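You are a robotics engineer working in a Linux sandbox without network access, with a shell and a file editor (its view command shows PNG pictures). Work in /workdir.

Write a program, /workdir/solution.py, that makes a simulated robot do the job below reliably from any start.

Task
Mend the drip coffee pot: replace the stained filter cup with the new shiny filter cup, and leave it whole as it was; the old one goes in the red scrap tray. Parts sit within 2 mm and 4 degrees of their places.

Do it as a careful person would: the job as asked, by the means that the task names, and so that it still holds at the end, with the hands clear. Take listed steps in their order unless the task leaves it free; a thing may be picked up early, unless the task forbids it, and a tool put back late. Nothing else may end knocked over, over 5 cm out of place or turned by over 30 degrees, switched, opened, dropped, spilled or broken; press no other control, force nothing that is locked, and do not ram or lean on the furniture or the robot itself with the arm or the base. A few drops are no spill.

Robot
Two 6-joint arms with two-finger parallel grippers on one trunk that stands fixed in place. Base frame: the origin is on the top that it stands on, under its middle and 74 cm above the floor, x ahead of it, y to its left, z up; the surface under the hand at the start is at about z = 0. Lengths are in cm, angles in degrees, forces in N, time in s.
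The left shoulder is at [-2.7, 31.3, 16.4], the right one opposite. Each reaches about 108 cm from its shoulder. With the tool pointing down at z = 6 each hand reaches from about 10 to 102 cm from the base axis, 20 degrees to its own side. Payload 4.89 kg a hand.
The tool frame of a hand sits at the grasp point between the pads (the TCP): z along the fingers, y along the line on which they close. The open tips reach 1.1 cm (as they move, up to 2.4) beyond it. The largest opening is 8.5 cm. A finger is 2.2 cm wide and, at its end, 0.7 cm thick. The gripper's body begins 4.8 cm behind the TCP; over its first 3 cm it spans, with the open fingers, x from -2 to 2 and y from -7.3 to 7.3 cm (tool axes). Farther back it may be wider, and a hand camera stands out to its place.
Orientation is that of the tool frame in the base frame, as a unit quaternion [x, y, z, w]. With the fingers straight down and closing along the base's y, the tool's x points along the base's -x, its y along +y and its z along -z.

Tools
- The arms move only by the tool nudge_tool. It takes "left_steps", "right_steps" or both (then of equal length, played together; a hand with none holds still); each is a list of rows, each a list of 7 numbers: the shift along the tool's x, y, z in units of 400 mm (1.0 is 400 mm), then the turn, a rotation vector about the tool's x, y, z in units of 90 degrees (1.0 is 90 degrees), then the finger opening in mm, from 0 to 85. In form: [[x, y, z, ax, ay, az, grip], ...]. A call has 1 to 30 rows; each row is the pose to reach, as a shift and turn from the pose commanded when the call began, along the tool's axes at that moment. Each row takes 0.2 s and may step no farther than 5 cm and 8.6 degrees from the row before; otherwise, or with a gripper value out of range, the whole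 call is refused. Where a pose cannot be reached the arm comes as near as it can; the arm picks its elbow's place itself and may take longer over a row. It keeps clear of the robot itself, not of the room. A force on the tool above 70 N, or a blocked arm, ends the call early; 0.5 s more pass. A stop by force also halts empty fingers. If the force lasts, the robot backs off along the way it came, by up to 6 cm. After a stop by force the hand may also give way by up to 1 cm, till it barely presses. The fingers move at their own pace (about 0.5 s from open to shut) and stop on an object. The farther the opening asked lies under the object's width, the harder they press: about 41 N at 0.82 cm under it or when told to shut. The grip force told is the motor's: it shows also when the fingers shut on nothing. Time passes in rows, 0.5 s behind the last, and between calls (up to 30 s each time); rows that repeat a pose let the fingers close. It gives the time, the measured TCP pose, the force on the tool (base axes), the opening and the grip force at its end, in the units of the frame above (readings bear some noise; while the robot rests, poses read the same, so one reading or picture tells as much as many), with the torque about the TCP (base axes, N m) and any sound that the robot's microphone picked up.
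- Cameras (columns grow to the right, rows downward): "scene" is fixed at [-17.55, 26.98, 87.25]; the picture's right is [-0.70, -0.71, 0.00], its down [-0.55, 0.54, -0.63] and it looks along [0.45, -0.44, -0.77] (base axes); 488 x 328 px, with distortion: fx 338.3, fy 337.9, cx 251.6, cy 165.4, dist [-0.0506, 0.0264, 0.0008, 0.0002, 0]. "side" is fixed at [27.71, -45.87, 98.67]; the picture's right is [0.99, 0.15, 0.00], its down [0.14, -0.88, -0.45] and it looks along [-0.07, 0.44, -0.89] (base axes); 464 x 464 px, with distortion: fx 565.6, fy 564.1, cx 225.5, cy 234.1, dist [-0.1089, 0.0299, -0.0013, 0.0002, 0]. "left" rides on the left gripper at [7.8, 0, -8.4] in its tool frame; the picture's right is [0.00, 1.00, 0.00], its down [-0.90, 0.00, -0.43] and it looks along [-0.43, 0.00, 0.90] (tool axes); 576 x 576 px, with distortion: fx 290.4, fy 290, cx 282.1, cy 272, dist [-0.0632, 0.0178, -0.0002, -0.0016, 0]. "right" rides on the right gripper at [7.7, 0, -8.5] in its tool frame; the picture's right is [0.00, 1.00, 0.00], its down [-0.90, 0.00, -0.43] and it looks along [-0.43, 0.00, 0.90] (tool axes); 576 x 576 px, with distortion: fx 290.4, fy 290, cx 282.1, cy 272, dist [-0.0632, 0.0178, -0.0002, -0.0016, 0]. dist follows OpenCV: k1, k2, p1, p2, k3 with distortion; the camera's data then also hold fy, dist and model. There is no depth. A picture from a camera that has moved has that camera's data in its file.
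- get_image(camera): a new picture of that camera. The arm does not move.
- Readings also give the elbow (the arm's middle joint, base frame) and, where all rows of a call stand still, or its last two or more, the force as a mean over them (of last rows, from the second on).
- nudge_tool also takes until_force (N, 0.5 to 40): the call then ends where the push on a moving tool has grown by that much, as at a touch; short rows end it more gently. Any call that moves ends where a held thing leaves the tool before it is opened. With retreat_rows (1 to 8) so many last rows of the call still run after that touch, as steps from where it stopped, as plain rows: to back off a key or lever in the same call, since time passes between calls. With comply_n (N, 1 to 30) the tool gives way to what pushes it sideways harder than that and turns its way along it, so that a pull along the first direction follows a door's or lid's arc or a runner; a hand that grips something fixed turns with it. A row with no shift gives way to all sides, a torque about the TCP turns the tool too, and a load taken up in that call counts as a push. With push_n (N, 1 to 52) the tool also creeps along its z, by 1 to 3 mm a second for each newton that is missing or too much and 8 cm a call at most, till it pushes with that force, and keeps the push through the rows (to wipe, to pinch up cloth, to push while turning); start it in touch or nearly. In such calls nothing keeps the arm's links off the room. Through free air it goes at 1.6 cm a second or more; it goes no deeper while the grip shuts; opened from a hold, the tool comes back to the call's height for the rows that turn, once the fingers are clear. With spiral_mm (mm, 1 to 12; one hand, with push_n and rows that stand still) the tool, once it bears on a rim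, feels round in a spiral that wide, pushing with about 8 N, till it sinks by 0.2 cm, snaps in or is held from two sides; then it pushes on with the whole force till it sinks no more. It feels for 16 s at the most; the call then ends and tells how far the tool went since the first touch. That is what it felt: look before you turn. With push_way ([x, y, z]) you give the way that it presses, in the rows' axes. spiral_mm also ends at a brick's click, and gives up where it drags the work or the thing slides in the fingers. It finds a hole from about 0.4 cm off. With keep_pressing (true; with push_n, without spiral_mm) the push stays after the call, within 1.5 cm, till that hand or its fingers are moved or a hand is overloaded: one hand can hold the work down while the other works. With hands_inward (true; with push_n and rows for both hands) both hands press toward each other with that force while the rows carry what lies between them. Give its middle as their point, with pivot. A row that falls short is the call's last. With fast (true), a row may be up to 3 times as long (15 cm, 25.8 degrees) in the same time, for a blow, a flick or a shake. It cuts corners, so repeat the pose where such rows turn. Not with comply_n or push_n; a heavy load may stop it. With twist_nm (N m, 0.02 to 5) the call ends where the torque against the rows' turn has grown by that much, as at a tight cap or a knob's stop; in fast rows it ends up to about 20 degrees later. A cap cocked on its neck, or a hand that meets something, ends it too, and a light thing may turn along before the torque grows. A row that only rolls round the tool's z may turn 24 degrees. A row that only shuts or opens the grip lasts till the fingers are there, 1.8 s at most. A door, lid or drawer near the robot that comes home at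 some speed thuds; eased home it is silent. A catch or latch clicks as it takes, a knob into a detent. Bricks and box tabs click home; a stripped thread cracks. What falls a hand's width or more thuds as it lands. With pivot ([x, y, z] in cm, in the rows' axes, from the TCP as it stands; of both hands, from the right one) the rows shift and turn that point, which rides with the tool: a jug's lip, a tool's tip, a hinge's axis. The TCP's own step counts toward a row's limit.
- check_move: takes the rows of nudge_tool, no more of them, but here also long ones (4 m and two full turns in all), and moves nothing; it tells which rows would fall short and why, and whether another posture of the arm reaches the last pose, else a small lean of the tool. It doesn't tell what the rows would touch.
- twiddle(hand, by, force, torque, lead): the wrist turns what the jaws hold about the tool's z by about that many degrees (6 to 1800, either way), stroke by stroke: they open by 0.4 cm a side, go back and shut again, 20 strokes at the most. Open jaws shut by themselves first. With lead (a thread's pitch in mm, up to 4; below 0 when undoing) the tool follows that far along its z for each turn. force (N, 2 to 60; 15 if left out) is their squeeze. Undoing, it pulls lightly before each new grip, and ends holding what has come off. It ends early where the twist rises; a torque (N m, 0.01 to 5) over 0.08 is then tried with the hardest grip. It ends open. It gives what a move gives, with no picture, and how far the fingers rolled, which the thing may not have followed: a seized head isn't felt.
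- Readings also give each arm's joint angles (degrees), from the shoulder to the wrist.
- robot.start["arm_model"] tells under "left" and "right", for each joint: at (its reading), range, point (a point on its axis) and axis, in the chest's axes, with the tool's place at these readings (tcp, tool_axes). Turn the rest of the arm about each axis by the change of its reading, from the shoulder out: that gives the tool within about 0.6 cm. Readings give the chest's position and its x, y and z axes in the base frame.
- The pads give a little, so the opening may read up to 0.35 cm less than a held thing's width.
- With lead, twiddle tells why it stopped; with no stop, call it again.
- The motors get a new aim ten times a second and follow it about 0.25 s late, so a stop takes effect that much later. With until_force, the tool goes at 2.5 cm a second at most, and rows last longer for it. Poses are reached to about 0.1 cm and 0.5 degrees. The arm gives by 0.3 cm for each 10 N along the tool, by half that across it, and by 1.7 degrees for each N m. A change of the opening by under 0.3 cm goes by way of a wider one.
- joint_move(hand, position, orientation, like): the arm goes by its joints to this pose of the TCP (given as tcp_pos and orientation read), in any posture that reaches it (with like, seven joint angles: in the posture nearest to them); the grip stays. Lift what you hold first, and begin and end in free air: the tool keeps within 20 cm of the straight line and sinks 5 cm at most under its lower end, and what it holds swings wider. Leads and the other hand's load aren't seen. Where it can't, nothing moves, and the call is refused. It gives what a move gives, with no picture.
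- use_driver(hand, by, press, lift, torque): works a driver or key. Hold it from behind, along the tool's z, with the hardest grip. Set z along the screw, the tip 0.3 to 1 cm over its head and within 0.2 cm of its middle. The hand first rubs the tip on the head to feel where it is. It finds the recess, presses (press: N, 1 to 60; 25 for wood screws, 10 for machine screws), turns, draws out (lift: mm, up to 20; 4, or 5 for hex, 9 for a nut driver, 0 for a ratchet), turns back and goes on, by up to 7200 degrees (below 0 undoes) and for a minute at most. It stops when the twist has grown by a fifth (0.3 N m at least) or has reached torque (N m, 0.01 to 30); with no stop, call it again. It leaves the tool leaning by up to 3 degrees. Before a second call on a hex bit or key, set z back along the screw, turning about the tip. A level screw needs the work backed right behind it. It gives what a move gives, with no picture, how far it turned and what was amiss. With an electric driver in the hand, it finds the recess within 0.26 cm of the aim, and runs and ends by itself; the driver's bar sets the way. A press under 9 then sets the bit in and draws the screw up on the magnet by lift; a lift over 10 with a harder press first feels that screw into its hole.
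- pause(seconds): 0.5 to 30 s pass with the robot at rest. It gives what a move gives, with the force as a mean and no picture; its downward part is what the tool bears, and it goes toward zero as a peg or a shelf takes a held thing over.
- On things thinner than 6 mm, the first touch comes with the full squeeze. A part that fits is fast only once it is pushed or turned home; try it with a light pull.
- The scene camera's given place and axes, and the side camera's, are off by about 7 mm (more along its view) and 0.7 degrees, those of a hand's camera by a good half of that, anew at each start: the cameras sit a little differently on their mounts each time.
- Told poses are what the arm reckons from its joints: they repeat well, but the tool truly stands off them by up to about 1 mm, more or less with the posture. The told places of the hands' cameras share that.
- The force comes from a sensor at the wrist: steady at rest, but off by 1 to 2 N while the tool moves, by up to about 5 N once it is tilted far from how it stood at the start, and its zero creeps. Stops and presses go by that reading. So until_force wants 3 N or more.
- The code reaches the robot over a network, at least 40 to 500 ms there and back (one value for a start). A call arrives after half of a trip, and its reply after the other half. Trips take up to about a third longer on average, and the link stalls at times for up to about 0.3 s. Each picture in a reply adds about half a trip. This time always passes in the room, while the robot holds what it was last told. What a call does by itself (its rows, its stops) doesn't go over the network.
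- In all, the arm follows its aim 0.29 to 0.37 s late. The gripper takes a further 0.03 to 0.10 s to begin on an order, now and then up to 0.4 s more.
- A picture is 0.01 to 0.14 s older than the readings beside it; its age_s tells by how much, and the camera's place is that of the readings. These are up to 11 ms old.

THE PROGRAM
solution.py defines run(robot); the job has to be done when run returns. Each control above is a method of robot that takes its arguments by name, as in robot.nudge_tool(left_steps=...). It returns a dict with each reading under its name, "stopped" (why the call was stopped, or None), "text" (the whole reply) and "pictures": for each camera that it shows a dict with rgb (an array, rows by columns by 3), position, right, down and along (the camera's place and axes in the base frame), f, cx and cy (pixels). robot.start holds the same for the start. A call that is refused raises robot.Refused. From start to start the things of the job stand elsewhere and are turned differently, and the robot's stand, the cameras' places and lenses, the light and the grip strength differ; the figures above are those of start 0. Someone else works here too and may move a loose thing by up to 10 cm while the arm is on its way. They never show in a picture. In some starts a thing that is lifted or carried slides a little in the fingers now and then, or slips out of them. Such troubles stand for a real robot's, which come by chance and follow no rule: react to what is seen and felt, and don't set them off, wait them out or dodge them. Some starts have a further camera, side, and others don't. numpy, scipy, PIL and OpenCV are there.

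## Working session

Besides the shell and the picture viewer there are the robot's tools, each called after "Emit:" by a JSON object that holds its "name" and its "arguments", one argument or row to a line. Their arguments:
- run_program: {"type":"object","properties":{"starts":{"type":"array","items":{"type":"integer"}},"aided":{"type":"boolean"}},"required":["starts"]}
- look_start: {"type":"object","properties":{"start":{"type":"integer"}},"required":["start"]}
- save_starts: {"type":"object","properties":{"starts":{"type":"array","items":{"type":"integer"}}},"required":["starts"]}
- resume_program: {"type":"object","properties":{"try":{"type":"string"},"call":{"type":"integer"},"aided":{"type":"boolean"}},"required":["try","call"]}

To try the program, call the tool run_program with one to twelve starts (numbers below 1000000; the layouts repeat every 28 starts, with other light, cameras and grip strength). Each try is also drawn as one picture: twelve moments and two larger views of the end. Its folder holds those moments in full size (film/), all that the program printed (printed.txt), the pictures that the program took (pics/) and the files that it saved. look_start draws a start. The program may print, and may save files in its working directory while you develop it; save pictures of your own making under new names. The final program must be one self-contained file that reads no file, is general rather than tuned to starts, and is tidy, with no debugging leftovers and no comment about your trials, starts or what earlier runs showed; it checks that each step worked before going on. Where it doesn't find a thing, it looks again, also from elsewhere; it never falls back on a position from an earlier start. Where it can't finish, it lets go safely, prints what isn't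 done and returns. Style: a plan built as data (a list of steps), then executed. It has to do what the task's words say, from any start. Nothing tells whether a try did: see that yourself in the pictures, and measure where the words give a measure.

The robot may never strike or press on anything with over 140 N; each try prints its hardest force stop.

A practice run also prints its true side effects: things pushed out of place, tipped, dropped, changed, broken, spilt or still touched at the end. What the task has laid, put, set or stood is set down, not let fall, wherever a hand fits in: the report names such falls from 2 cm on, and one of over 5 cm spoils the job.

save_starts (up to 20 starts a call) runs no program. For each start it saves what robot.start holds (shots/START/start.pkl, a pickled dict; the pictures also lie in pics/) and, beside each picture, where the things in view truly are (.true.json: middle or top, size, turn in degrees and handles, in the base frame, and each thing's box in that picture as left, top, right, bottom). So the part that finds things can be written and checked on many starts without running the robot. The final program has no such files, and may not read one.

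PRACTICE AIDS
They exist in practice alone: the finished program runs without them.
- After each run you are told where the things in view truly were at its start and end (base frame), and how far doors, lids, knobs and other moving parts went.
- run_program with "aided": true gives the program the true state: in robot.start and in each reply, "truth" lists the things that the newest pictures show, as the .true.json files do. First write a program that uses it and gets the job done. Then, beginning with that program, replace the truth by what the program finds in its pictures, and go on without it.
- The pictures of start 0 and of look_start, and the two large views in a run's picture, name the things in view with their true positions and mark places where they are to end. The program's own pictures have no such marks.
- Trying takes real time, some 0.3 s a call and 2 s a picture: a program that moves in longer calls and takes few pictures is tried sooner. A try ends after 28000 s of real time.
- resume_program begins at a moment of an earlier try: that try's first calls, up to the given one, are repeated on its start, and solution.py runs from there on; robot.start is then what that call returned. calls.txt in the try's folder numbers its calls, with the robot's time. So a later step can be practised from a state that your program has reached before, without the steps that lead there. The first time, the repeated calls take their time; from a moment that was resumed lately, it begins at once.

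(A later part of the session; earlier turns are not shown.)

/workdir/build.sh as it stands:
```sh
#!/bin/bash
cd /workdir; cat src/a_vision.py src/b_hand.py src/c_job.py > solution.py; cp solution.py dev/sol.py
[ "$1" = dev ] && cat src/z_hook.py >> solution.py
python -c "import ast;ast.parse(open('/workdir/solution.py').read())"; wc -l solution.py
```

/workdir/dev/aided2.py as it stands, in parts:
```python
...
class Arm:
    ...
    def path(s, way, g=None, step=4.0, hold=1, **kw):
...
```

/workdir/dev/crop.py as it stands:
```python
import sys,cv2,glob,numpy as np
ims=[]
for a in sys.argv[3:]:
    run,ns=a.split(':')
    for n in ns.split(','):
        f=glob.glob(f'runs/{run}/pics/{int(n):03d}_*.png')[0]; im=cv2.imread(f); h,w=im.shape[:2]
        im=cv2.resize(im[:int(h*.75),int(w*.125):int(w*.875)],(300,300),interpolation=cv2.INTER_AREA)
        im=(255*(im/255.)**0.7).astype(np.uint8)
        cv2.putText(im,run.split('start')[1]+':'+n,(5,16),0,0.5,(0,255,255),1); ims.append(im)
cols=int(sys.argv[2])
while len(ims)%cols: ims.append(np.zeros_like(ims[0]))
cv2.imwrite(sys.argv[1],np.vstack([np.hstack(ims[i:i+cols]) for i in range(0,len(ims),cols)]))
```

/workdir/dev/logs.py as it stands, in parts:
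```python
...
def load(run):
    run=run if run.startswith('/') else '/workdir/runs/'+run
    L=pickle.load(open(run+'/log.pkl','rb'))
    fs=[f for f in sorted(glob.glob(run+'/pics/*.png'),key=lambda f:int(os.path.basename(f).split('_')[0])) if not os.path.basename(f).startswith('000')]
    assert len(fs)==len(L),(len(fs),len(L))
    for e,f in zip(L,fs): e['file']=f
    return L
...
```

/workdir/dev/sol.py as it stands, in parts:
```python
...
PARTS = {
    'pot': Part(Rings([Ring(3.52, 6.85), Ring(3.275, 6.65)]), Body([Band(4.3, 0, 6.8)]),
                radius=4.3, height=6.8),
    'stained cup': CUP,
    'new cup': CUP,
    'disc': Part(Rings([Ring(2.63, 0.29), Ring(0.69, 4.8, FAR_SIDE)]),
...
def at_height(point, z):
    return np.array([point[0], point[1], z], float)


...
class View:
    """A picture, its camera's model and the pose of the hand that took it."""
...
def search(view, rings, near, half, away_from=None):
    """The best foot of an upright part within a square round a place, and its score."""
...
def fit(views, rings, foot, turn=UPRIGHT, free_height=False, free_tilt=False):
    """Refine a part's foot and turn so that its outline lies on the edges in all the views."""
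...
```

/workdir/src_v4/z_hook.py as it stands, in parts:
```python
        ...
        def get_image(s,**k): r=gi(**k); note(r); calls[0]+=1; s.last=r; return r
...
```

View /workdir/pics/tA.png

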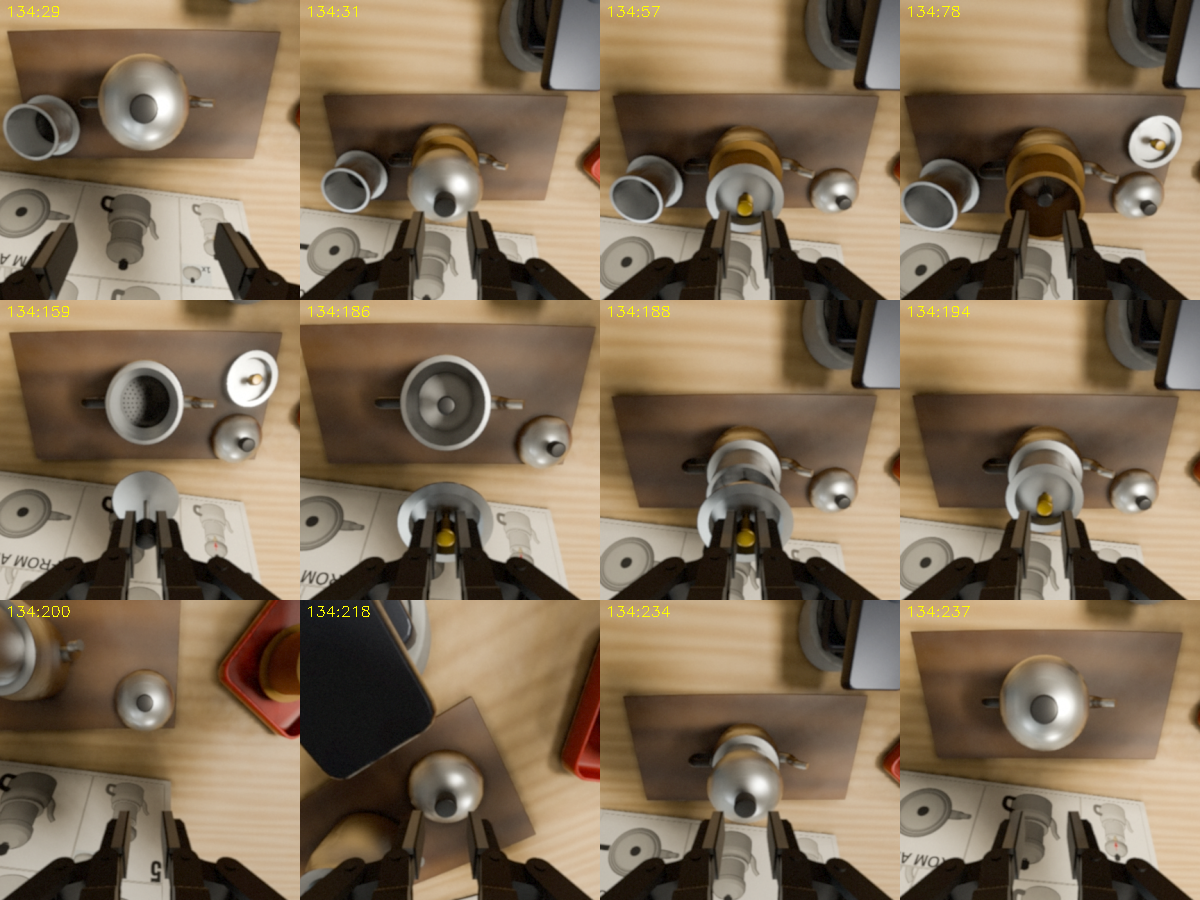

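Emit:
{"name": "run_program", "arguments": {
  "starts": [136,137,138,139,140,141,142,143,144,145,146,147]
}}

```text
start 136: the program ran to its end; ended at 377 s after 189 calls; force stops 0; side effects: none; picture: runs/040_start136/film.png
truly, at the start (base frame, cm): drip pot middle [15.7, -11.6, 4.2], turned -90.0 degrees; shiny filter cup middle [18.7, -23.9, 4.2], turned -180.0 degrees; drip pot lid middle [15.7, -11.5, 14.5], turned -90.0 degrees; stained filter cup middle [15.7, -11.5, 9.4], turned -90.0 degrees; scrap top [17.4, 15.1, 0.4], turned -76.0 degrees; drip coffee pot leaflet middle [39.8, -11.1, 13.3], turned -80.0 degrees; dial middle [70.0, -14.0, 20.8], turned to 0.0 degrees (shut 0.0, open 355.0); kitchen timer middle [70.0, -14.0, 17.7], turned 0.0 degrees; kitchen scale middle [73.0, -40.0, 16.9], turned 0.0 degrees; kitchen scale tare button middle [78.5, -48.6, 17.9], slid to -0.0 (shut 0.0, open 0.2); coffee board middle [15.7, -11.5, 0.4], turned -90.0 degrees; red scrap tray middle [17.4, 15.1, 1.4], turned -76.0 degrees
truly, at the end (base frame, cm): drip pot middle [15.7, -11.6, 4.2], turned -90.0 degrees; shiny filter cup middle [15.7, -11.6, 9.4], turned -90.0 degrees; drip pot lid middle [15.7, -11.5, 14.5], turned -90.0 degrees; stained filter cup middle [17.6, 14.8, 3.8], turned -81.0 degrees; scrap top [17.4, 15.1, 0.4], turned -76.0 degrees; drip coffee pot leaflet middle [39.8, -11.1, 13.3], turned -80.0 degrees; coffee board middle [15.7, -11.5, 0.4], turned -90.0 degrees
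truly, parts that move: dial turns from 0 (shut) to 355 (open) degrees: 0 at the start, 0 to 0 on the way, 0 at the end; kitchen scale tare button slides from 0 (shut) to 2 (open) mm: -0 at the start, -0 to -0 on the way, -0 at the end; bag clip jaw turns from 0 (shut) to 110 (open) degrees: -0 at the start, -0 to -0 on the way, -0 at the end
Done: the pot is whole with the new cup, and the stained cup is in the tray.

start 137: the program ran to its end; ended at 319 s after 186 calls; force stops 0; side effects: none; picture: runs/040_start137/film.png
truly, at the start (base frame, cm): drip pot middle [15.9, -10.8, 4.2], turned -90.0 degrees; shiny filter cup middle [18.8, -23.1, 4.2], turned 180.0 degrees; drip pot lid middle [15.9, -10.7, 14.5], turned -90.0 degrees; stained filter cup middle [15.9, -10.7, 9.4], turned -90.0 degrees; scrap top [16.3, 16.1, 0.4], turned -76.0 degrees; dial middle [70.0, -14.0, 20.8], turned to 0.0 degrees (shut 0.0, open 355.0); kitchen timer middle [70.0, -14.0, 17.7], turned 0.0 degrees; kitchen scale middle [73.0, -40.0, 16.9], turned 0.0 degrees; drip coffee pot leaflet middle [38.1, -13.0, 13.3], turned -91.0 degrees; kitchen scale tare button middle [78.5, -48.6, 17.9], slid to -0.0 (shut 0.0, open 0.2); empty can middle [84.0, -23.0, 21.9], turned 0.0 degrees; empty can middle [87.0, -10.0, 21.9], turned 0.0 degrees
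truly, at the end (base frame, cm): drip pot middle [15.9, -10.8, 4.2], turned -90.0 degrees; shiny filter cup middle [15.8, -10.7, 9.4], turned -94.0 degrees; drip pot lid middle [15.9, -10.7, 14.5], turned -90.0 degrees; stained filter cup middle [16.4, 15.7, 3.8], turned -90.0 degrees; scrap top [16.3, 16.1, 0.4], turned -76.0 degrees; drip coffee pot leaflet middle [38.1, -13.0, 13.3], turned -91.0 degrees; coffee board middle [15.9, -10.7, 0.4], turned -90.0 degrees
truly, parts that move: dial turns from 0 (shut) to 355 (open) degrees: 0 at the start, 0 to 0 on the way, 0 at the end; kitchen scale tare button slides from 0 (shut) to 2 (open) mm: -0 at the start, -0 to -0 on the way, -0 at the end; bag clip jaw turns from 0 (shut) to 110 (open) degrees: -0 at the start, -0 to -0 on the way, -0 at the end
Done: the pot is whole with the new cup, and the stained cup is in the tray.

start 138: the program ran to its end; ended at 338 s after 204 calls; force stops 0; side effects: none; picture: runs/040_start138/film.png
truly, at the start (base frame, cm): drip pot middle [15.7, -11.6, 4.2], turned -90.0 degrees; shiny filter cup middle [18.7, -23.9, 4.2], turned -180.0 degrees; drip pot lid middle [15.7, -11.5, 14.5], turned -90.0 degrees; stained filter cup middle [15.7, -11.5, 9.4], turned -90.0 degrees; scrap top [17.7, 15.7, 0.4], turned -95.0 degrees; drip coffee pot leaflet middle [37.8, -4.9, 13.3], turned -93.0 degrees; dial middle [70.0, -14.0, 20.8], turned to 0.0 degrees (shut 0.0, open 355.0); kitchen timer middle [70.0, -14.0, 17.7], turned 0.0 degrees; kitchen scale middle [73.0, -40.0, 16.9], turned 0.0 degrees; coffee board middle [15.7, -11.5, 0.4], turned -90.0 degrees
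truly, at the end (base frame, cm): drip pot middle [15.7, -11.6, 4.2], turned -90.0 degrees; shiny filter cup middle [15.6, -11.5, 9.4], turned -97.0 degrees; drip pot lid middle [15.5, -11.5, 14.5], turned -97.0 degrees; stained filter cup middle [17.8, 15.3, 3.8], turned -90.0 degrees; scrap top [17.7, 15.7, 0.4], turned -95.0 degrees; drip coffee pot leaflet middle [37.8, -4.9, 13.3], turned -93.0 degrees; coffee board middle [15.7, -11.5, 0.4], turned -90.0 degrees
truly, parts that move: dial turns from 0 (shut) to 355 (open) degrees: 0 at the start, 0 to 0 on the way, 0 at the end; bag clip jaw turns from 0 (shut) to 110 (open) degrees: -0 at the start, -0 to -0 on the way, -0 at the end
Done: the pot is whole with the new cup, and the stained cup is in the tray.

start 139: the program ran to its end; ended at 445 s after 210 calls; force stops 0; side effects: none; picture: runs/040_start139/film.png
truly, at the start (base frame, cm): drip pot middle [25.7, -11.6, 4.2], turned -90.0 degrees; shiny filter cup middle [28.7, -23.9, 4.2], turned 180.0 degrees; drip pot lid middle [25.7, -11.5, 14.5], turned -90.0 degrees; stained filter cup middle [25.7, -11.5, 9.4], turned -90.0 degrees; scrap top [30.4, 14.9, 0.4], turned -92.0 degrees; dial middle [80.0, -14.0, 20.8], turned to 0.0 degrees (shut 0.0, open 355.0); kitchen timer middle [80.0, -14.0, 17.7], turned 0.0 degrees; drip coffee pot leaflet middle [47.7, -21.0, 13.3], turned -87.0 degrees; kitchen scale middle [83.0, -40.0, 16.9], turned 0.0 degrees; kitchen scale tare button middle [88.5, -48.6, 17.9], slid to -0.0 (shut 0.0, open 0.2); empty can middle [97.0, -10.0, 21.9], turned 0.0 degrees
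truly, at the end (base frame, cm): drip pot middle [25.7, -11.7, 4.2], turned -90.0 degrees; shiny filter cup middle [25.6, -11.5, 9.4], turned -90.0 degrees; drip pot lid middle [25.7, -11.6, 14.5], turned -117.0 degrees; stained filter cup middle [30.6, 14.5, 3.8], turned -90.0 degrees; scrap top [30.4, 14.9, 0.4], turned -92.0 degrees; drip coffee pot leaflet middle [47.7, -21.0, 13.3], turned -87.0 degrees; coffee board middle [25.7, -11.5, 0.4], turned -90.0 degrees
truly, parts that move: dial turns from 0 (shut) to 355 (open) degrees: 0 at the start, 0 to 0 on the way, 0 at the end; kitchen scale tare button slides from 0 (shut) to 2 (open) mm: -0 at the start, -0 to -0 on the way, -0 at the end; bag clip jaw turns from 0 (shut) to 110 (open) degrees: -0 at the start, -0 to -0 on the way, -0 at the end
put the lid back: the lid is no longer where it was seen
Done: the pot is whole with the new cup, and the stained cup is in the tray.

start 140: the program ran to its end; ended at 367 s after 189 calls; force stops 0; side effects: none; picture: runs/040_start140/film.png
truly, at the start (base frame, cm): drip pot middle [21.8, -11.5, 4.2], turned -92.0 degrees; shiny filter cup middle [24.4, -23.9, 4.2], turned 178.0 degrees; drip pot lid middle [21.8, -11.4, 14.5], turned -92.0 degrees; stained filter cup middle [21.8, -11.4, 9.4], turned -92.0 degrees; scrap top [25.9, 14.2, 0.4], turned -91.0 degrees; dial middle [75.0, -14.0, 20.8], turned to 0.0 degrees (shut 0.0, open 355.0); kitchen timer middle [75.0, -14.0, 17.7], turned 0.0 degrees; drip coffee pot leaflet middle [44.9, -12.5, 13.3], turned -93.0 degrees; empty can middle [92.0, -10.0, 21.9], turned 0.0 degrees; kitchen scale middle [78.0, -40.0, 16.9], turned 0.0 degrees; kitchen scale tare button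 middle [83.5, -48.6, 17.9], slid to -0.0 (shut 0.0, open 0.2); empty can middle [89.0, -23.0, 21.9], turned 0.0 degrees
truly, at the end (base frame, cm): drip pot middle [21.8, -11.5, 4.2], turned -92.0 degrees; shiny filter cup middle [21.8, -11.4, 9.4], turned -92.0 degrees; drip pot lid middle [21.9, -11.4, 14.5], turned -92.0 degrees; stained filter cup middle [26.1, 13.9, 3.8], turned -96.0 degrees; scrap top [25.9, 14.2, 0.4], turned -91.0 degrees; drip coffee pot leaflet middle [44.9, -12.5, 13.3], turned -93.0 degrees; coffee board middle [21.8, -11.4, 0.4], turned -92.0 degrees
truly, parts that move: dial turns from 0 (shut) to 355 (open) degrees: 0 at the start, 0 to 0 on the way, 0 at the end; kitchen scale tare button slides from 0 (shut) to 2 (open) mm: -0 at the start, -0 to -0 on the way, -0 at the end; bag clip jaw turns from 0 (shut) to 110 (open) degrees: -0 at the start, -0 to -0 on the way, -0 at the end
Done: the pot is whole with the new cup, and the stained cup is in the tray.

start 141: the program ran to its end; ended at 320 s after 188 calls; force stops 0; side effects: none; picture: runs/040_start141/film.png
truly, at the start (base frame, cm): drip pot middle [15.7, -11.6, 4.2], turned -90.0 degrees; shiny filter cup middle [18.7, -23.9, 4.2], turned 180.0 degrees; drip pot lid middle [15.7, -11.5, 14.5], turned -90.0 degrees; stained filter cup middle [15.7, -11.5, 9.4], turned -90.0 degrees; scrap top [15.7, 18.9, 0.4], turned -115.0 degrees; drip coffee pot leaflet middle [38.6, -19.9, 13.3], turned -85.0 degrees; kitchen scale middle [73.0, -40.0, 16.9], turned 0.0 degrees; dial middle [70.0, -14.0, 20.8], turned to 0.0 degrees (shut 0.0, open 355.0); kitchen timer middle [70.0, -14.0, 17.7], turned 0.0 degrees; coffee board middle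 [15.7, -11.5, 0.4], turned -90.0 degrees
truly, at the end (base frame, cm): drip pot middle [15.7, -11.6, 4.2], turned -90.0 degrees; shiny filter cup middle [15.7, -11.5, 9.4], turned -90.0 degrees; drip pot lid middle [15.7, -11.5, 14.5], turned -85.0 degrees; stained filter cup middle [15.8, 18.5, 3.8], turned -90.0 degrees; scrap top [15.7, 18.9, 0.4], turned -115.0 degrees; drip coffee pot leaflet middle [38.6, -19.9, 13.3], turned -85.0 degrees; coffee board middle [15.7, -11.5, 0.4], turned -90.0 degrees
truly, parts that move: dial turns from 0 (shut) to 355 (open) degrees: 0 at the start, 0 to 0 on the way, 0 at the end; bag clip jaw turns from 0 (shut) to 110 (open) degrees: -0 at the start, -0 to -0 on the way, -0 at the end
Done: the pot is whole with the new cup, and the stained cup is in the tray.

start 142: the program ran to its end; ended at 355 s after 193 calls; force stops 0; side effects: none; picture: runs/040_start142/film.png
truly, at the start (base frame, cm): drip pot middle [20.7, -11.6, 4.2], turned -90.0 degrees; shiny filter cup middle [23.7, -23.9, 4.2], turned 180.0 degrees; drip pot lid middle [20.7, -11.5, 14.5], turned -90.0 degrees; stained filter cup middle [20.7, -11.5, 9.4], turned -90.0 degrees; scrap top [22.2, 14.0, 0.4], turned -92.0 degrees; dial middle [75.0, -14.0, 20.8], turned to 0.0 degrees (shut 0.0, open 355.0); kitchen timer middle [75.0, -14.0, 17.7], turned 0.0 degrees; drip coffee pot leaflet middle [44.2, -16.6, 13.3], turned -97.0 degrees; kitchen scale middle [78.0, -40.0, 16.9], turned 0.0 degrees; empty can middle [92.0, -10.0, 21.9], turned 0.0 degrees; kitchen scale tare button middle [83.5, -48.6, 17.9], slid to -0.0 (shut 0.0, open 0.2); empty can middle [89.0, -23.0, 21.9], turned 0.0 degrees
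truly, at the end (base frame, cm): drip pot middle [20.7, -11.6, 4.2], turned -90.0 degrees; shiny filter cup middle [20.7, -11.5, 9.4], turned -90.0 degrees; drip pot lid middle [20.7, -11.5, 14.5], turned -94.0 degrees; stained filter cup middle [22.4, 13.7, 3.8], turned -94.0 degrees; scrap top [22.2, 14.0, 0.4], turned -92.0 degrees; drip coffee pot leaflet middle [44.2, -16.6, 13.3], turned -97.0 degrees; coffee board middle [20.7, -11.5, 0.4], turned -90.0 degrees
truly, parts that move: dial turns from 0 (shut) to 355 (open) degrees: 0 at the start, 0 to 0 on the way, 0 at the end; kitchen scale tare button slides from 0 (shut) to 2 (open) mm: -0 at the start, -0 to -0 on the way, -0 at the end; bag clip jaw turns from 0 (shut) to 110 (open) degrees: -0 at the start, -0 to -0 on the way, -0 at the end
Done: the pot is whole with the new cup, and the stained cup is in the tray.

start 143: the program ran to its end; ended at 375 s after 187 calls; force stops 0; side effects: none; picture: runs/040_start143/film.png
truly, at the start (base frame, cm): drip pot middle [39.3, -3.4, 4.2], turned 90.0 degrees; shiny filter cup middle [36.3, 8.9, 4.2], turned 0.0 degrees; drip pot lid middle [39.3, -3.5, 14.5], turned 90.0 degrees; stained filter cup middle [39.3, -3.5, 9.4], turned 90.0 degrees; scrap top [37.3, -33.1, 0.4], turned 109.0 degrees; red scrap tray middle [37.3, -33.1, 1.4], turned 109.0 degrees
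truly, at the end (base frame, cm): drip pot middle [39.3, -3.4, 4.2], turned 90.0 degrees; shiny filter cup middle [39.3, -3.5, 9.4], turned 90.0 degrees; drip pot lid middle [39.3, -3.5, 14.5], turned 91.0 degrees; stained filter cup middle [37.4, -32.7, 3.8], turned 90.0 degrees; scrap top [37.3, -33.1, 0.4], turned 109.0 degrees; coffee board middle [39.3, -3.5, 0.4], turned 90.0 degrees; drip coffee pot leaflet middle [17.1, -1.9, 13.3], turned 88.0 degrees
truly, parts that move: bag clip jaw turns from 0 (shut) to 110 (open) degrees: -0 at the start, -0 to -0 on the way, -0 at the end
Done: the pot is whole with the new cup, and the stained cup is in the tray.

start 144: the program ran to its end; ended at 413 s after 204 calls; force stops 0; side effects: none; picture: runs/040_start144/film.png
truly, at the start (base frame, cm): drip pot middle [17.6, -11.2, 4.2], turned -95.0 degrees; shiny filter cup middle [19.5, -23.7, 4.2], turned 175.0 degrees; drip pot lid middle [17.6, -11.1, 14.5], turned -95.0 degrees; stained filter cup middle [17.6, -11.1, 9.4], turned -95.0 degrees; scrap top [16.6, 16.7, 0.4], turned -92.0 degrees; dial middle [70.0, -14.0, 20.8], turned to 0.0 degrees (shut 0.0, open 355.0); drip coffee pot leaflet middle [39.2, -10.1, 13.3], turned -87.0 degrees; kitchen timer middle [70.0, -14.0, 17.7], turned 0.0 degrees; kitchen scale middle [73.0, -40.0, 16.9], turned 0.0 degrees; kitchen scale tare button middle [78.5, -48.6, 17.9], slid to -0.0 (shut 0.0, open 0.2); empty can middle [87.0, -10.0, 21.9], turned 0.0 degrees
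truly, at the end (base frame, cm): drip pot middle [17.6, -11.2, 4.2], turned -95.0 degrees; shiny filter cup middle [17.6, -11.1, 9.4], turned -96.0 degrees; drip pot lid middle [17.5, -11.0, 14.5], turned -95.0 degrees; stained filter cup middle [16.7, 16.3, 3.8], turned -95.0 degrees; scrap top [16.6, 16.7, 0.4], turned -92.0 degrees; drip coffee pot leaflet middle [39.2, -10.1, 13.3], turned -87.0 degrees; coffee board middle [17.6, -11.1, 0.4], turned -95.0 degrees
truly, parts that move: dial turns from 0 (shut) to 355 (open) degrees: 0 at the start, 0 to 0 on the way, 0 at the end; kitchen scale tare button slides from 0 (shut) to 2 (open) mm: -0 at the start, -0 to -0 on the way, -0 at the end; bag clip jaw turns from 0 (shut) to 110 (open) degrees: -0 at the start, -0 to -0 on the way, -0 at the end
Done: the pot is whole with the new cup, and the stained cup is in the tray.

start 145: the program ran to its end; ended at 388 s after 208 calls; force stops 0; side effects: none; picture: runs/040_start145/film.png
truly, at the start (base frame, cm): drip pot middle [25.7, -11.6, 4.2], turned -90.0 degrees; shiny filter cup middle [28.7, -23.9, 4.2], turned -180.0 degrees; drip pot lid middle [25.7, -11.5, 14.5], turned -90.0 degrees; stained filter cup middle [25.7, -11.5, 9.4], turned -90.0 degrees; scrap top [29.4, 15.3, 0.4], turned -74.0 degrees; drip coffee pot leaflet middle [49.6, -10.2, 13.3], turned -90.0 degrees; dial middle [80.0, -14.0, 20.8], turned to 0.0 degrees (shut 0.0, open 355.0); kitchen timer middle [80.0, -14.0, 17.7], turned 0.0 degrees; kitchen scale middle [83.0, -40.0, 16.9], turned 0.0 degrees; kitchen scale tare button middle [88.5, -48.6, 17.9], slid to -0.0 (shut 0.0, open 0.2); red scrap tray middle [29.4, 15.3, 1.4], turned -74.0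 degrees; empty can middle [97.0, -10.0, 21.9], turned 0.0 degrees
truly, at the end (base frame, cm): drip pot middle [25.7, -11.6, 4.2], turned -90.0 degrees; shiny filter cup middle [25.6, -11.5, 9.4], turned -90.0 degrees; drip pot lid middle [25.6, -11.6, 14.5], turned -90.0 degrees; stained filter cup middle [29.4, 15.0, 3.8], turned -90.0 degrees; scrap top [29.4, 15.3, 0.4], turned -74.0 degrees; drip coffee pot leaflet middle [49.6, -10.2, 13.3], turned -90.0 degrees; coffee board middle [25.7, -11.5, 0.4], turned -90.0 degrees
truly, parts that move: dial turns from 0 (shut) to 355 (open) degrees: 0 at the start, 0 to 0 on the way, 0 at the end; kitchen scale tare button slides from 0 (shut) to 2 (open) mm: -0 at the start, -0 to -0 on the way, -0 at the end; bag clip jaw turns from 0 (shut) to 110 (open) degrees: -0 at the start, -0 to -0 on the way, -0 at the end
fit the new cup: the new cup slipped out of the fingers
Done: the pot is whole with the new cup, and the stained cup is in the tray.

start 146: the program ran to its end; ended at 331 s after 188 calls; force stops 0; side effects: none; picture: runs/040_start146/film.png
truly, at the start (base frame, cm): drip pot middle [15.7, -11.6, 4.2], turned -90.0 degrees; shiny filter cup middle [18.7, -23.9, 4.2], turned -180.0 degrees; drip pot lid middle [15.7, -11.5, 14.5], turned -90.0 degrees; stained filter cup middle [15.7, -11.5, 9.4], turned -90.0 degrees; scrap top [15.2, 16.6, 0.4], turned -88.0 degrees; dial middle [70.0, -14.0, 20.8], turned to 0.0 degrees (shut 0.0, open 355.0); drip coffee pot leaflet middle [39.3, -7.1, 13.3], turned -82.0 degrees; kitchen timer middle [70.0, -14.0, 17.7], turned 0.0 degrees; kitchen scale middle [73.0, -40.0, 16.9], turned 0.0 degrees; empty can middle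 [87.0, -10.0, 21.9], turned 0.0 degrees; empty can middle [84.0, -23.0, 21.9], turned 0.0 degrees
truly, at the end (base frame, cm): drip pot middle [15.7, -11.6, 4.2], turned -90.0 degrees; shiny filter cup middle [15.7, -11.6, 9.4], turned -90.0 degrees; drip pot lid middle [15.7, -11.6, 14.5], turned -90.0 degrees; stained filter cup middle [15.3, 16.4, 3.8], turned -90.0 degrees; scrap top [15.2, 16.6, 0.4], turned -88.0 degrees; drip coffee pot leaflet middle [39.3, -7.1, 13.3], turned -82.0 degrees; coffee board middle [15.7, -11.5, 0.4], turned -90.0 degrees
truly, parts that move: dial turns from 0 (shut) to 355 (open) degrees: 0 at the start, 0 to 0 on the way, 0 at the end; bag clip jaw turns from 0 (shut) to 110 (open) degrees: -0 at the start, -0 to -0 on the way, -0 at the end
Done: the pot is whole with the new cup, and the stained cup is in the tray.

start 147: the program ran to its end; ended at 410 s after 197 calls; force stops 0; side effects: none; picture: runs/040_start147/film.png
truly, at the start (base frame, cm): drip pot middle [15.7, -11.6, 4.2], turned -90.0 degrees; shiny filter cup middle [18.7, -23.9, 4.2], turned -180.0 degrees; drip pot lid middle [15.7, -11.5, 14.5], turned -90.0 degrees; stained filter cup middle [15.7, -11.5, 9.4], turned -90.0 degrees; scrap top [15.3, 16.8, 0.4], turned -106.0 degrees; dial middle [70.0, -14.0, 20.8], turned to 0.0 degrees (shut 0.0, open 355.0); kitchen timer middle [70.0, -14.0, 17.7], turned 0.0 degrees; drip coffee pot leaflet middle [40.1, -16.7, 13.3], turned -100.0 degrees; empty can middle [87.0, -10.0, 21.9], turned 0.0 degrees; empty can middle [84.0, -23.0, 21.9], turned 0.0 degrees; kitchen scale middle [73.0, -40.0, 16.9], turned 0.0 degrees; kitchen scale tare button middle [78.5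, -48.6, 17.9], slid to -0.0 (shut 0.0, open 0.2)
truly, at the end (base frame, cm): drip pot middle [15.7, -11.6, 4.2], turned -90.0 degrees; shiny filter cup middle [15.6, -11.5, 9.4], turned -96.0 degrees; drip pot lid middle [15.6, -11.6, 14.5], turned -90.0 degrees; stained filter cup middle [15.3, 16.4, 3.8], turned -90.0 degrees; scrap top [15.3, 16.8, 0.4], turned -106.0 degrees; drip coffee pot leaflet middle [40.1, -16.7, 13.3], turned -100.0 degrees; coffee board middle [15.7, -11.5, 0.4], turned -90.0 degrees
truly, parts that move: dial turns from 0 (shut) to 355 (open) degrees: 0 at the start, 0 to 0 on the way, 0 at the end; kitchen scale tare button slides from 0 (shut) to 2 (open) mm: -0 at the start, -0 to -0 on the way, -0 at the end; bag clip jaw turns from 0 (shut) to 110 (open) degrees: -0 at the start, -0 to -0 on the way, -0 at the end
Done: the pot is whole with the new cup, and the stained cup is in the tray.
```

```bash
cd /workdir; for s in 138 144 145; do echo == $s; ls runs/040_start$s/pics | grep png | sed 's/_left.png//' | tr '\n' ' '; echo; done; sed -n 95,204p runs/040_start138/calls.txt | cut -c1-150
```

```text
== 138
000 000_right.png 000_scene.png 000_side.png 003 009 011 015 018 020 023 025 028 030 036 041 050 052 054 063 071 073 075 084 091 094 096 098 106 113 115 119 122 130 132 140 142 145 148 156 158 167 169 172 175 183 185 192 194 197 200 208 210 217 219 226 228 234 236 
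== 144
000 000_right.png 000_scene.png 000_side.png 002 009 012 015 018 020 023 026 029 031 038 043 052 055 057 066 074 076 078 087 094 097 099 101 109 116 118 122 125 133 135 142 145 148 151 159 161 170 172 175 178 186 188 195 197 204 206 209 212 220 222 229 231 237 239 
== 145
000 000_right.png 000_scene.png 000_side.png 003 009 011 015 018 020 023 025 028 030 037 042 051 053 056 065 073 075 077 086 093 096 098 100 108 115 117 121 124 136 138 140 144 147 155 157 164 166 169 172 180 182 191 193 196 199 207 209 215 218 221 224 232 234 240 242 
95 172.4 s check_move
96 177.1 s nudge_tool
97 177.1 s get_image
98 177.5 s check_move
99 179.3 s nudge_tool
100 179.4 s get_image
101 183.1 s nudge_tool
102 184.6 s nudge_tool
103 185.7 s nudge_tool
104 187.0 s nudge_tool
105 189.5 s nudge_tool
106 193.4 s nudge_tool
107 193.4 s get_image
108 195.5 s nudge_tool
109 195.6 s get_image
110 197.0 s nudge_tool
111 199.9 s nudge_tool
112 203.8 s nudge_tool
113 205.3 s nudge_tool
114 207.6 s nudge_tool
115 207.6 s get_image
116 209.4 s nudge_tool
117 209.5 s get_image
118 209.7 s check_move
119 211.6 s nudge_tool
120 211.7 s get_image
121 211.9 s check_move
122 214.2 s nudge_tool
123 214.3 s get_image
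124 216.9 s nudge_tool
125 218.4 s nudge_tool
126 219.5 s nudge_tool
127 220.8 s nudge_tool
128 223.7 s nudge_tool
129 226.3 s nudge_tool
130 226.4 s get_image
131 228.7 s nudge_tool
132 228.8 s get_image
133 230.0 s nudge_tool
134 231.9 s nudge_tool
135 238.6 s nudge_tool
136 243.0 s nudge_tool
137 244.4 s nudge_tool
138 246.5 s nudge_tool
139 246.6 s get_image
140 248.4 s nudge_tool
141 248.4 s get_image
142 248.6 s check_move
143 250.7 s nudge_tool
144 250.8 s get_image
145 251.0 s check_move
146 253.1 s nudge_tool
147 253.2 s get_image
148 255.6 s nudge_tool
149 257.1 s nudge_tool
150 258.2 s nudge_tool
151 259.4 s nudge_tool
152 262.1 s nudge_tool
153 265.0 s nudge_tool
154 265.1 s get_image
155 267.2 s nudge_tool
156 267.2 s get_image
157 268.5 s nudge_tool
158 270.2 s nudge_tool
159 273.6 s nudge_tool
160 275.0 s nudge_tool
161 276.7 s nudge_tool
162 276.8 s get_image
163 278.5 s nudge_tool
164 278.6 s get_image
165 278.8 s check_move
166 280.9 s nudge_tool
167 281.0 s get_image
168 281.2 s check_move
169 283.4 s nudge_tool
170 283.5 s get_image
171 285.9 s nudge_tool
172 287.4 s nudge_tool
173 288.5 s nudge_tool
174 289.8 s nudge_tool
175 292.7 s nudge_tool
176 295.0 s nudge_tool
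177 295.0 s get_image
178 297.3 s nudge_tool
179 297.4 s get_image
180 298.6 s nudge_tool
181 300.3 s nudge_tool
182 303.9 s nudge_tool
183 306.3 s nudge_tool
184 308.2 s nudge_tool
185 308.3 s get_image
186 310.6 s nudge_tool
187 310.6 s get_image
188 311.9 s nudge_tool
189 313.6 s nudge_tool
190 317.0 s nudge_tool
191 319.5 s nudge_tool
192 321.4 s nudge_tool
193 321.4 s get_image
194 323.5 s nudge_tool
195 323.6 s get_image
196 324.8 s nudge_tool
197 326.5 s nudge_tool
198 331.1 s nudge_tool
199 332.6 s nudge_tool
200 334.2 s nudge_tool
201 334.3 s get_image
202 336.1 s nudge_tool
203 336.1 s get_image
204 338.3 s nudge_tool
```

```bash
cd /workdir && python dev/crop.py pics/tA.png 5 040_start138:28,192,194,197,200,208,210,217,219,226,228,234,236 040_start144:29,195,197,204,206,209,212,220,222,229,231,239; sed -n 160,204p runs/040_start144/calls.txt | tr '\n' ';'; ls runs/040_start138/pics | grep -v png | head; cat runs/040_start138/pics/236_left.json
```

```text
160 334.1 s nudge_tool;161 336.2 s nudge_tool;162 336.6 s get_image;163 339.3 s nudge_tool;164 339.6 s get_image;165 341.4 s nudge_tool;166 343.4 s nudge_tool;167 347.3 s nudge_tool;168 349.1 s nudge_tool;169 351.1 s nudge_tool;170 351.5 s get_image;171 353.7 s nudge_tool;172 354.1 s get_image;173 354.8 s check_move;174 357.2 s nudge_tool;175 357.6 s get_image;176 358.3 s check_move;177 360.9 s nudge_tool;178 361.2 s get_image;179 364.1 s nudge_tool;180 366.1 s nudge_tool;181 367.5 s nudge_tool;182 369.1 s nudge_tool;183 372.5 s nudge_tool;184 375.5 s nudge_tool;185 375.8 s get_image;186 378.4 s nudge_tool;187 378.7 s get_image;188 380.4 s nudge_tool;189 382.5 s nudge_tool;190 386.4 s nudge_tool;191 389.3 s nudge_tool;192 391.5 s nudge_tool;193 391.9 s get_image;194 394.4 s nudge_tool;195 394.8 s get_image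;196 396.5 s nudge_tool;197 398.4 s nudge_tool;198 403.3 s nudge_tool;199 405.1 s nudge_tool;200 407.1 s nudge_tool;201 407.5 s get_image;202 409.7 s nudge_tool;203 410.1 s get_image;204 412.6 s nudge_tool;000_left.json
000_right.json
000_scene.json
000_side.json
003_left.json
009_left.json
011_left.json
015_left.json
018_left.json
020_left.json
{"position": [14.78, -11.6, 29.38], "right": [0.0011, 1.0, 0.0021], "down": [0.9038, -0.0019, 0.428], "along": [0.428, 0.0014, -0.9038], "f": 290.4, "cx": 282.1, "cy": 272.0, "fy": 290.0, "dist": [-0.0632, 0.0178, -0.0002, -0.0016, 0], "model": "radial", "age_s": 0.027}
```

View /workdir/pics/tA.png

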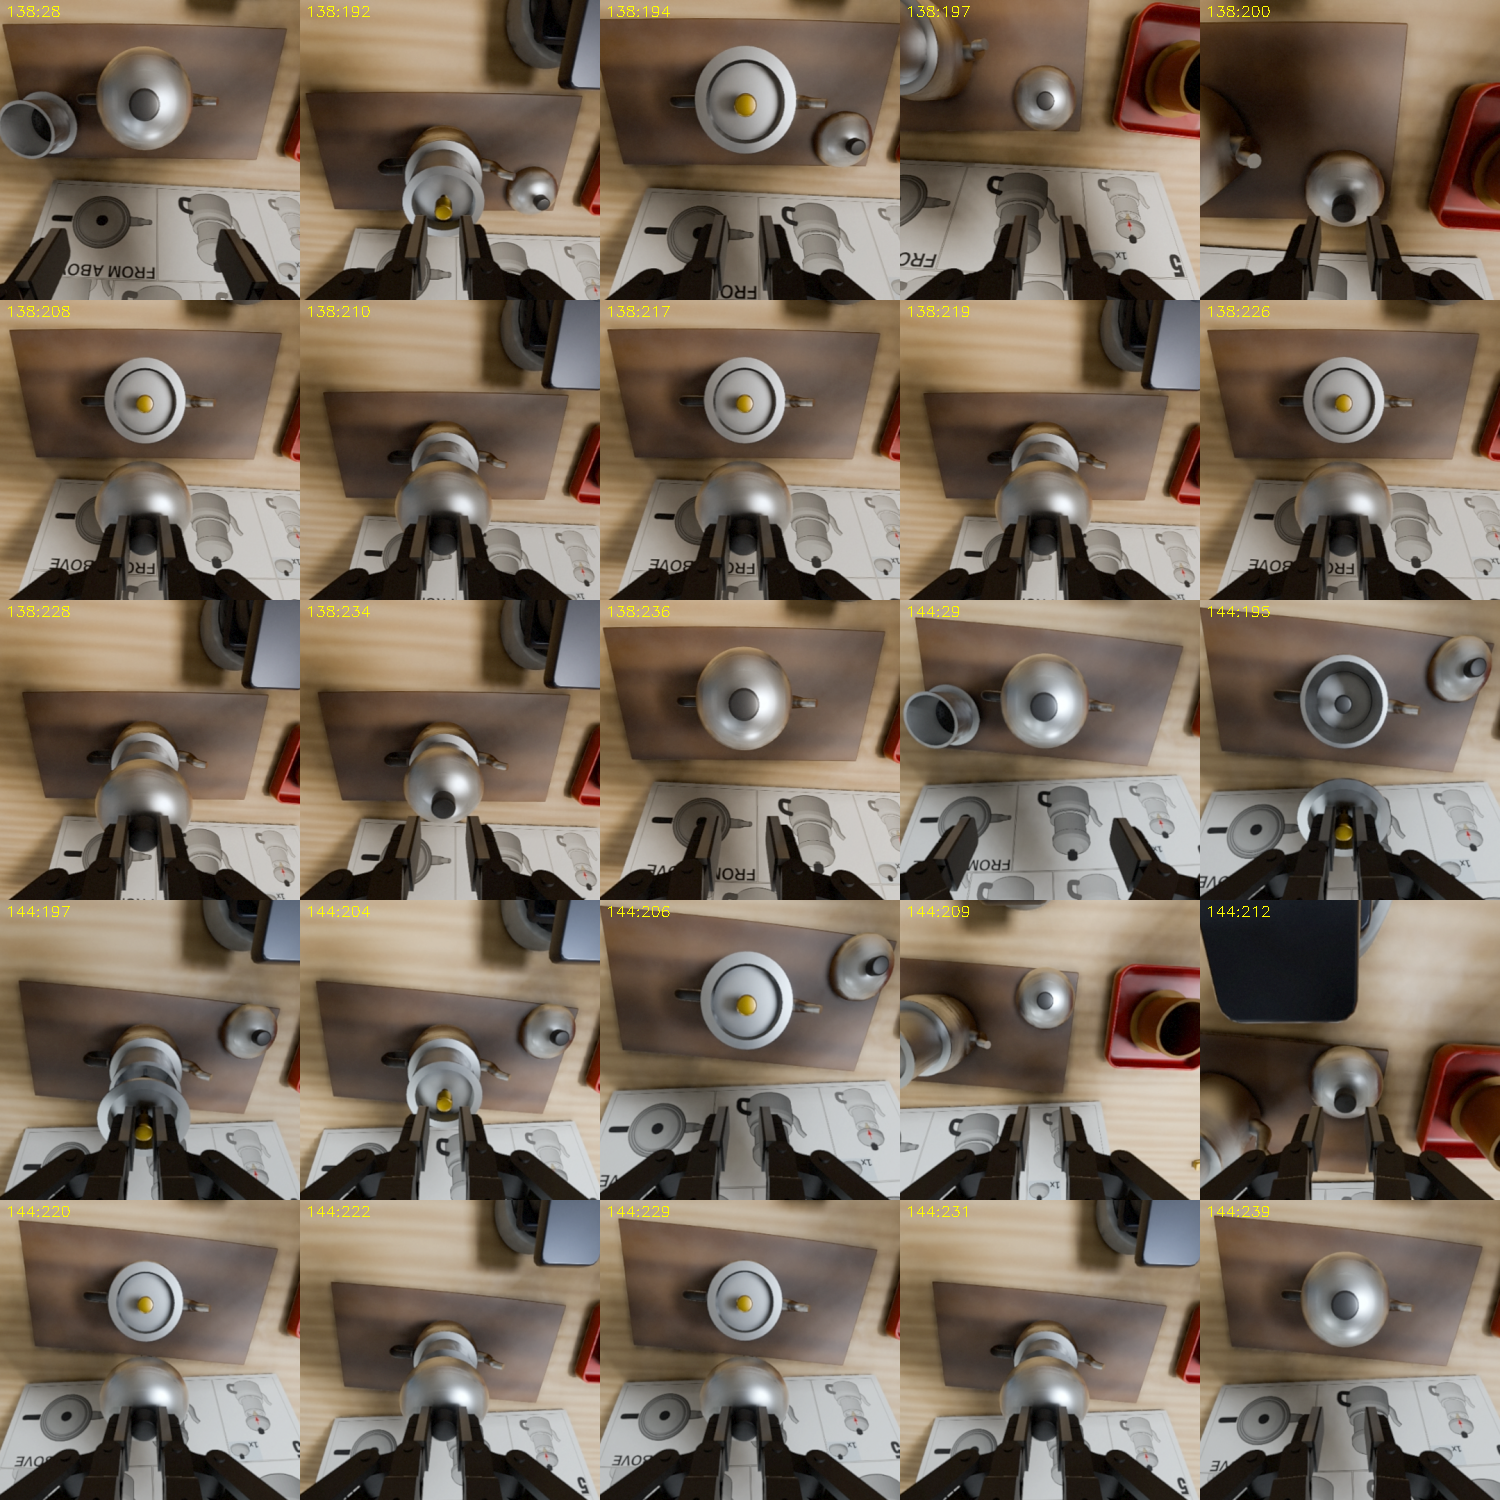

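```bash
cd /workdir && cat > dev/t16.py <<'E'
import sys,glob,json; sys.path[:0]=['dev']
from sol import *
np.set_printoptions(precision=2,suppress=True,linewidth=200)
def V(f):
    c=json.load(open(f[:-3]+'json')); c['rgb']=cv2.imread(f)[...,::-1]; return View(c)
for d in sorted(sum([glob.glob(f'runs/{n}_start*') for n in sys.argv[1:]],[])):
    fs=sorted(f for f in glob.glob(d+'/pics/*.png') if '/000_' not in f)
    out=[]
    for f in (fs[8],fs[-1]):
        v=V(f); near=at_height(v.eye,12.2)
        foot,s=search(v,PARTS['lid'].rings,near,2.0)
        out.append((fit([v],PARTS['lid'].rings,foot)[0],s,v.eye))
    dd=out[1][0]-out[0][0]
    print(d[5:],len(fs),'lid shift',dd[:2],'|%.2f|'%np.linalg.norm(dd[:2]),'scores %.2f %.2f'%(out[0][1],out[1][1]),'eye diff',out[1][2]-out[0][2])
E
python dev/t16.py 039 040
```

```text
039_start124 51 lid shift [ 0.05 -0.07] |0.09| scores 0.73 0.66 eye diff [ 0.04  0.03 -0.04]
039_start125 51 lid shift [0.05 0.14] |0.14| scores 0.88 0.87 eye diff [0.22 0.06 0.  ]
039_start126 56 lid shift [ 0.05 -0.02] |0.05| scores 0.88 0.89 eye diff [ 0.02 -0.11 -0.02]
039_start127 51 lid shift [ 0.01 -0.  ] |0.01| scores 0.80 0.82 eye diff [-0.04  0.05 -0.08]
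039_start128 51 lid shift [-0.02  0.07] |0.08| scores 0.78 0.78 eye diff [ 0.04  0.04 -0.07]
039_start129 51 lid shift [ 0.05 -0.05] |0.07| scores 0.88 0.90 eye diff [ 0.   -0.03 -0.15]
039_start130 51 lid shift [-0.03  0.08] |0.08| scores 0.84 0.83 eye diff [-0.06  0.03 -0.13]
039_start131 51 lid shift [-0.04 -0.04] |0.06| scores 0.76 0.76 eye diff [ 0.05 -0.02  0.04]
039_start132 51 lid shift [-0.01 -0.01] |0.02| scores 0.78 0.82 eye diff [0.05 0.   0.01]
039_start133 51 lid shift [-0.05 -0.07] |0.09| scores 0.94 0.94 eye diff [0.12 0.08 0.02]
039_start134 56 lid shift [ 0.07 -0.11] |0.13| scores 0.89 0.87 eye diff [ 0.09 -0.05  0.07]
039_start135 56 lid shift [ 0.02 -0.08] |0.08| scores 0.88 0.90 eye diff [0.09 0.15 0.03]
040_start136 51 lid shift [-0.02 -0.02] |0.03| scores 0.83 0.82 eye diff [-0.03 -0.24 -0.04]
040_start137 51 lid shift [ 0.   -0.05] |0.05| scores 0.79 0.78 eye diff [ 0.05 -0.04  0.04]
040_start138 55 lid shift [-0.03 -0.07] |0.08| scores 0.67 0.66 eye diff [-0.06 -0.02  0.03]
040_start139 58 lid shift [ 0.05 -0.16] |0.17| scores 0.66 0.69 eye diff [ 0.05  0.02 -0.09]
040_start140 51 lid shift [ 0.02 -0.02] |0.03| scores 0.92 0.91 eye diff [ 0.07 -0.05  0.05]
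040_start141 51 lid shift [-0.04  0.05] |0.06| scores 0.63 0.66 eye diff [ 0.04 -0.01 -0.02]
040_start142 52 lid shift [0.04 0.02] |0.04| scores 0.82 0.85 eye diff [0.1  0.01 0.01]
040_start143 51 lid shift [ 0.03 -0.02] |0.04| scores 0.84 0.81 eye diff [-0.01  0.    0.04]
040_start144 55 lid shift [-0.05 -0.  ] |0.05| scores 0.84 0.82 eye diff [ 0.01 -0.14 -0.05]
040_start145 56 lid shift [-0.08 -0.05] |0.09| scores 0.87 0.87 eye diff [-0.08  0.06 -0.07]
040_start146 51 lid shift [-0.02 -0.15] |0.15| scores 0.69 0.66 eye diff [-0.1  -0.02 -0.11]
040_start147 53 lid shift [-0.13 -0.1 ] |0.17| scores 0.79 0.82 eye diff [ 0.08 -0.04  0.  ]
```

```bash
cd /workdir && cat > solution.py <<'E'
def run(robot):
    seen = {t['name']: t for t in robot.start.get('truth') or []}
    for cam in ('left', 'side', 'scene'):
        for t in robot.get_image(camera=cam).get('truth') or []:
            seen[t['name']] = t
    for n, t in seen.items():
        if any(k in n for k in ('pot', 'cup', 'dish', 'disc')) and 'leaflet' not in n:
            print({k: v for k, v in t.items() if k not in ('box', 'handles')})
E
```

```text
(no output)
```

Emit:
{"name": "resume_program", "arguments": {
  "try": "runs/040_start138",
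  "call": 203,
  "aided": true
}}

```text
start 138: the program ran to its end; ended at 337 s after 3 calls; force stops 0; side effects: none; picture: runs/041_start138/film.png
truly, at the start (base frame, cm): drip pot middle [15.7, -11.6, 4.2], turned -90.0 degrees; shiny filter cup middle [18.7, -23.9, 4.2], turned -180.0 degrees; drip pot lid middle [15.7, -11.5, 14.5], turned -90.0 degrees; stained filter cup middle [15.7, -11.5, 9.4], turned -90.0 degrees; scrap top [17.7, 15.7, 0.4], turned -95.0 degrees; drip coffee pot leaflet middle [37.8, -4.9, 13.3], turned -93.0 degrees; dial middle [70.0, -14.0, 20.8], turned to 0.0 degrees (shut 0.0, open 355.0); kitchen timer middle [70.0, -14.0, 17.7], turned 0.0 degrees; kitchen scale middle [73.0, -40.0, 16.9], turned 0.0 degrees; coffee board middle [15.7, -11.5, 0.4], turned -90.0 degrees
truly, at the end (base frame, cm): drip pot middle [15.7, -11.6, 4.2], turned -90.0 degrees; shiny filter cup middle [15.6, -11.5, 9.4], turned -97.0 degrees; drip pot lid middle [15.5, -11.5, 14.5], turned -97.0 degrees; stained filter cup middle [17.8, 15.3, 3.8], turned -90.0 degrees; scrap top [17.7, 15.7, 0.4], turned -95.0 degrees; drip coffee pot leaflet middle [37.8, -4.9, 13.3], turned -93.0 degrees; coffee board middle [15.7, -11.5, 0.4], turned -90.0 degrees; red scrap tray middle [17.7, 15.7, 1.4], turned -95.0 degrees
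truly, parts that move: dial turns from 0 (shut) to 355 (open) degrees: 0 at the start, 0 to 0 on the way, 0 at the end; bag clip jaw turns from 0 (shut) to 110 (open) degrees: -0 at the start, -0 to -0 on the way, -0 at the end
{'name': 'drip pot', 'centre': [15.7, -11.6, 4.2], 'size': [15.4, 8.6, 6.8], 'yaw': -90.0, 'tilt': 0, 'foot_top_z': [0.8, 7.6]}
{'name': 'shiny filter cup', 'centre': [15.6, -11.5, 9.4], 'size': [7.6, 7.6, 6.8], 'yaw': -97.0, 'tilt': 0, 'foot_top_z': [6.0, 12.8]}
{'name': 'drip pot lid', 'centre': [15.5, -11.5, 14.5], 'size': [7.0, 7.0, 4.5], 'yaw': -97.0, 'tilt': 0, 'foot_top_z': [12.2, 16.7]}
{'name': 'stained filter cup', 'centre': [17.8, 15.3, 3.8], 'size': [7.6, 7.6, 6.8], 'yaw': -90.0, 'tilt': 0, 'foot_top_z': [0.4, 7.2]}
```

```bash
cd /workdir && cp solution.py dev/x_report.py; cp dev/final_v3.py solution.py
```

```text
(no output)
```

```bash
cd /workdir && ./build.sh dev
```

```text
1485 solution.py
```

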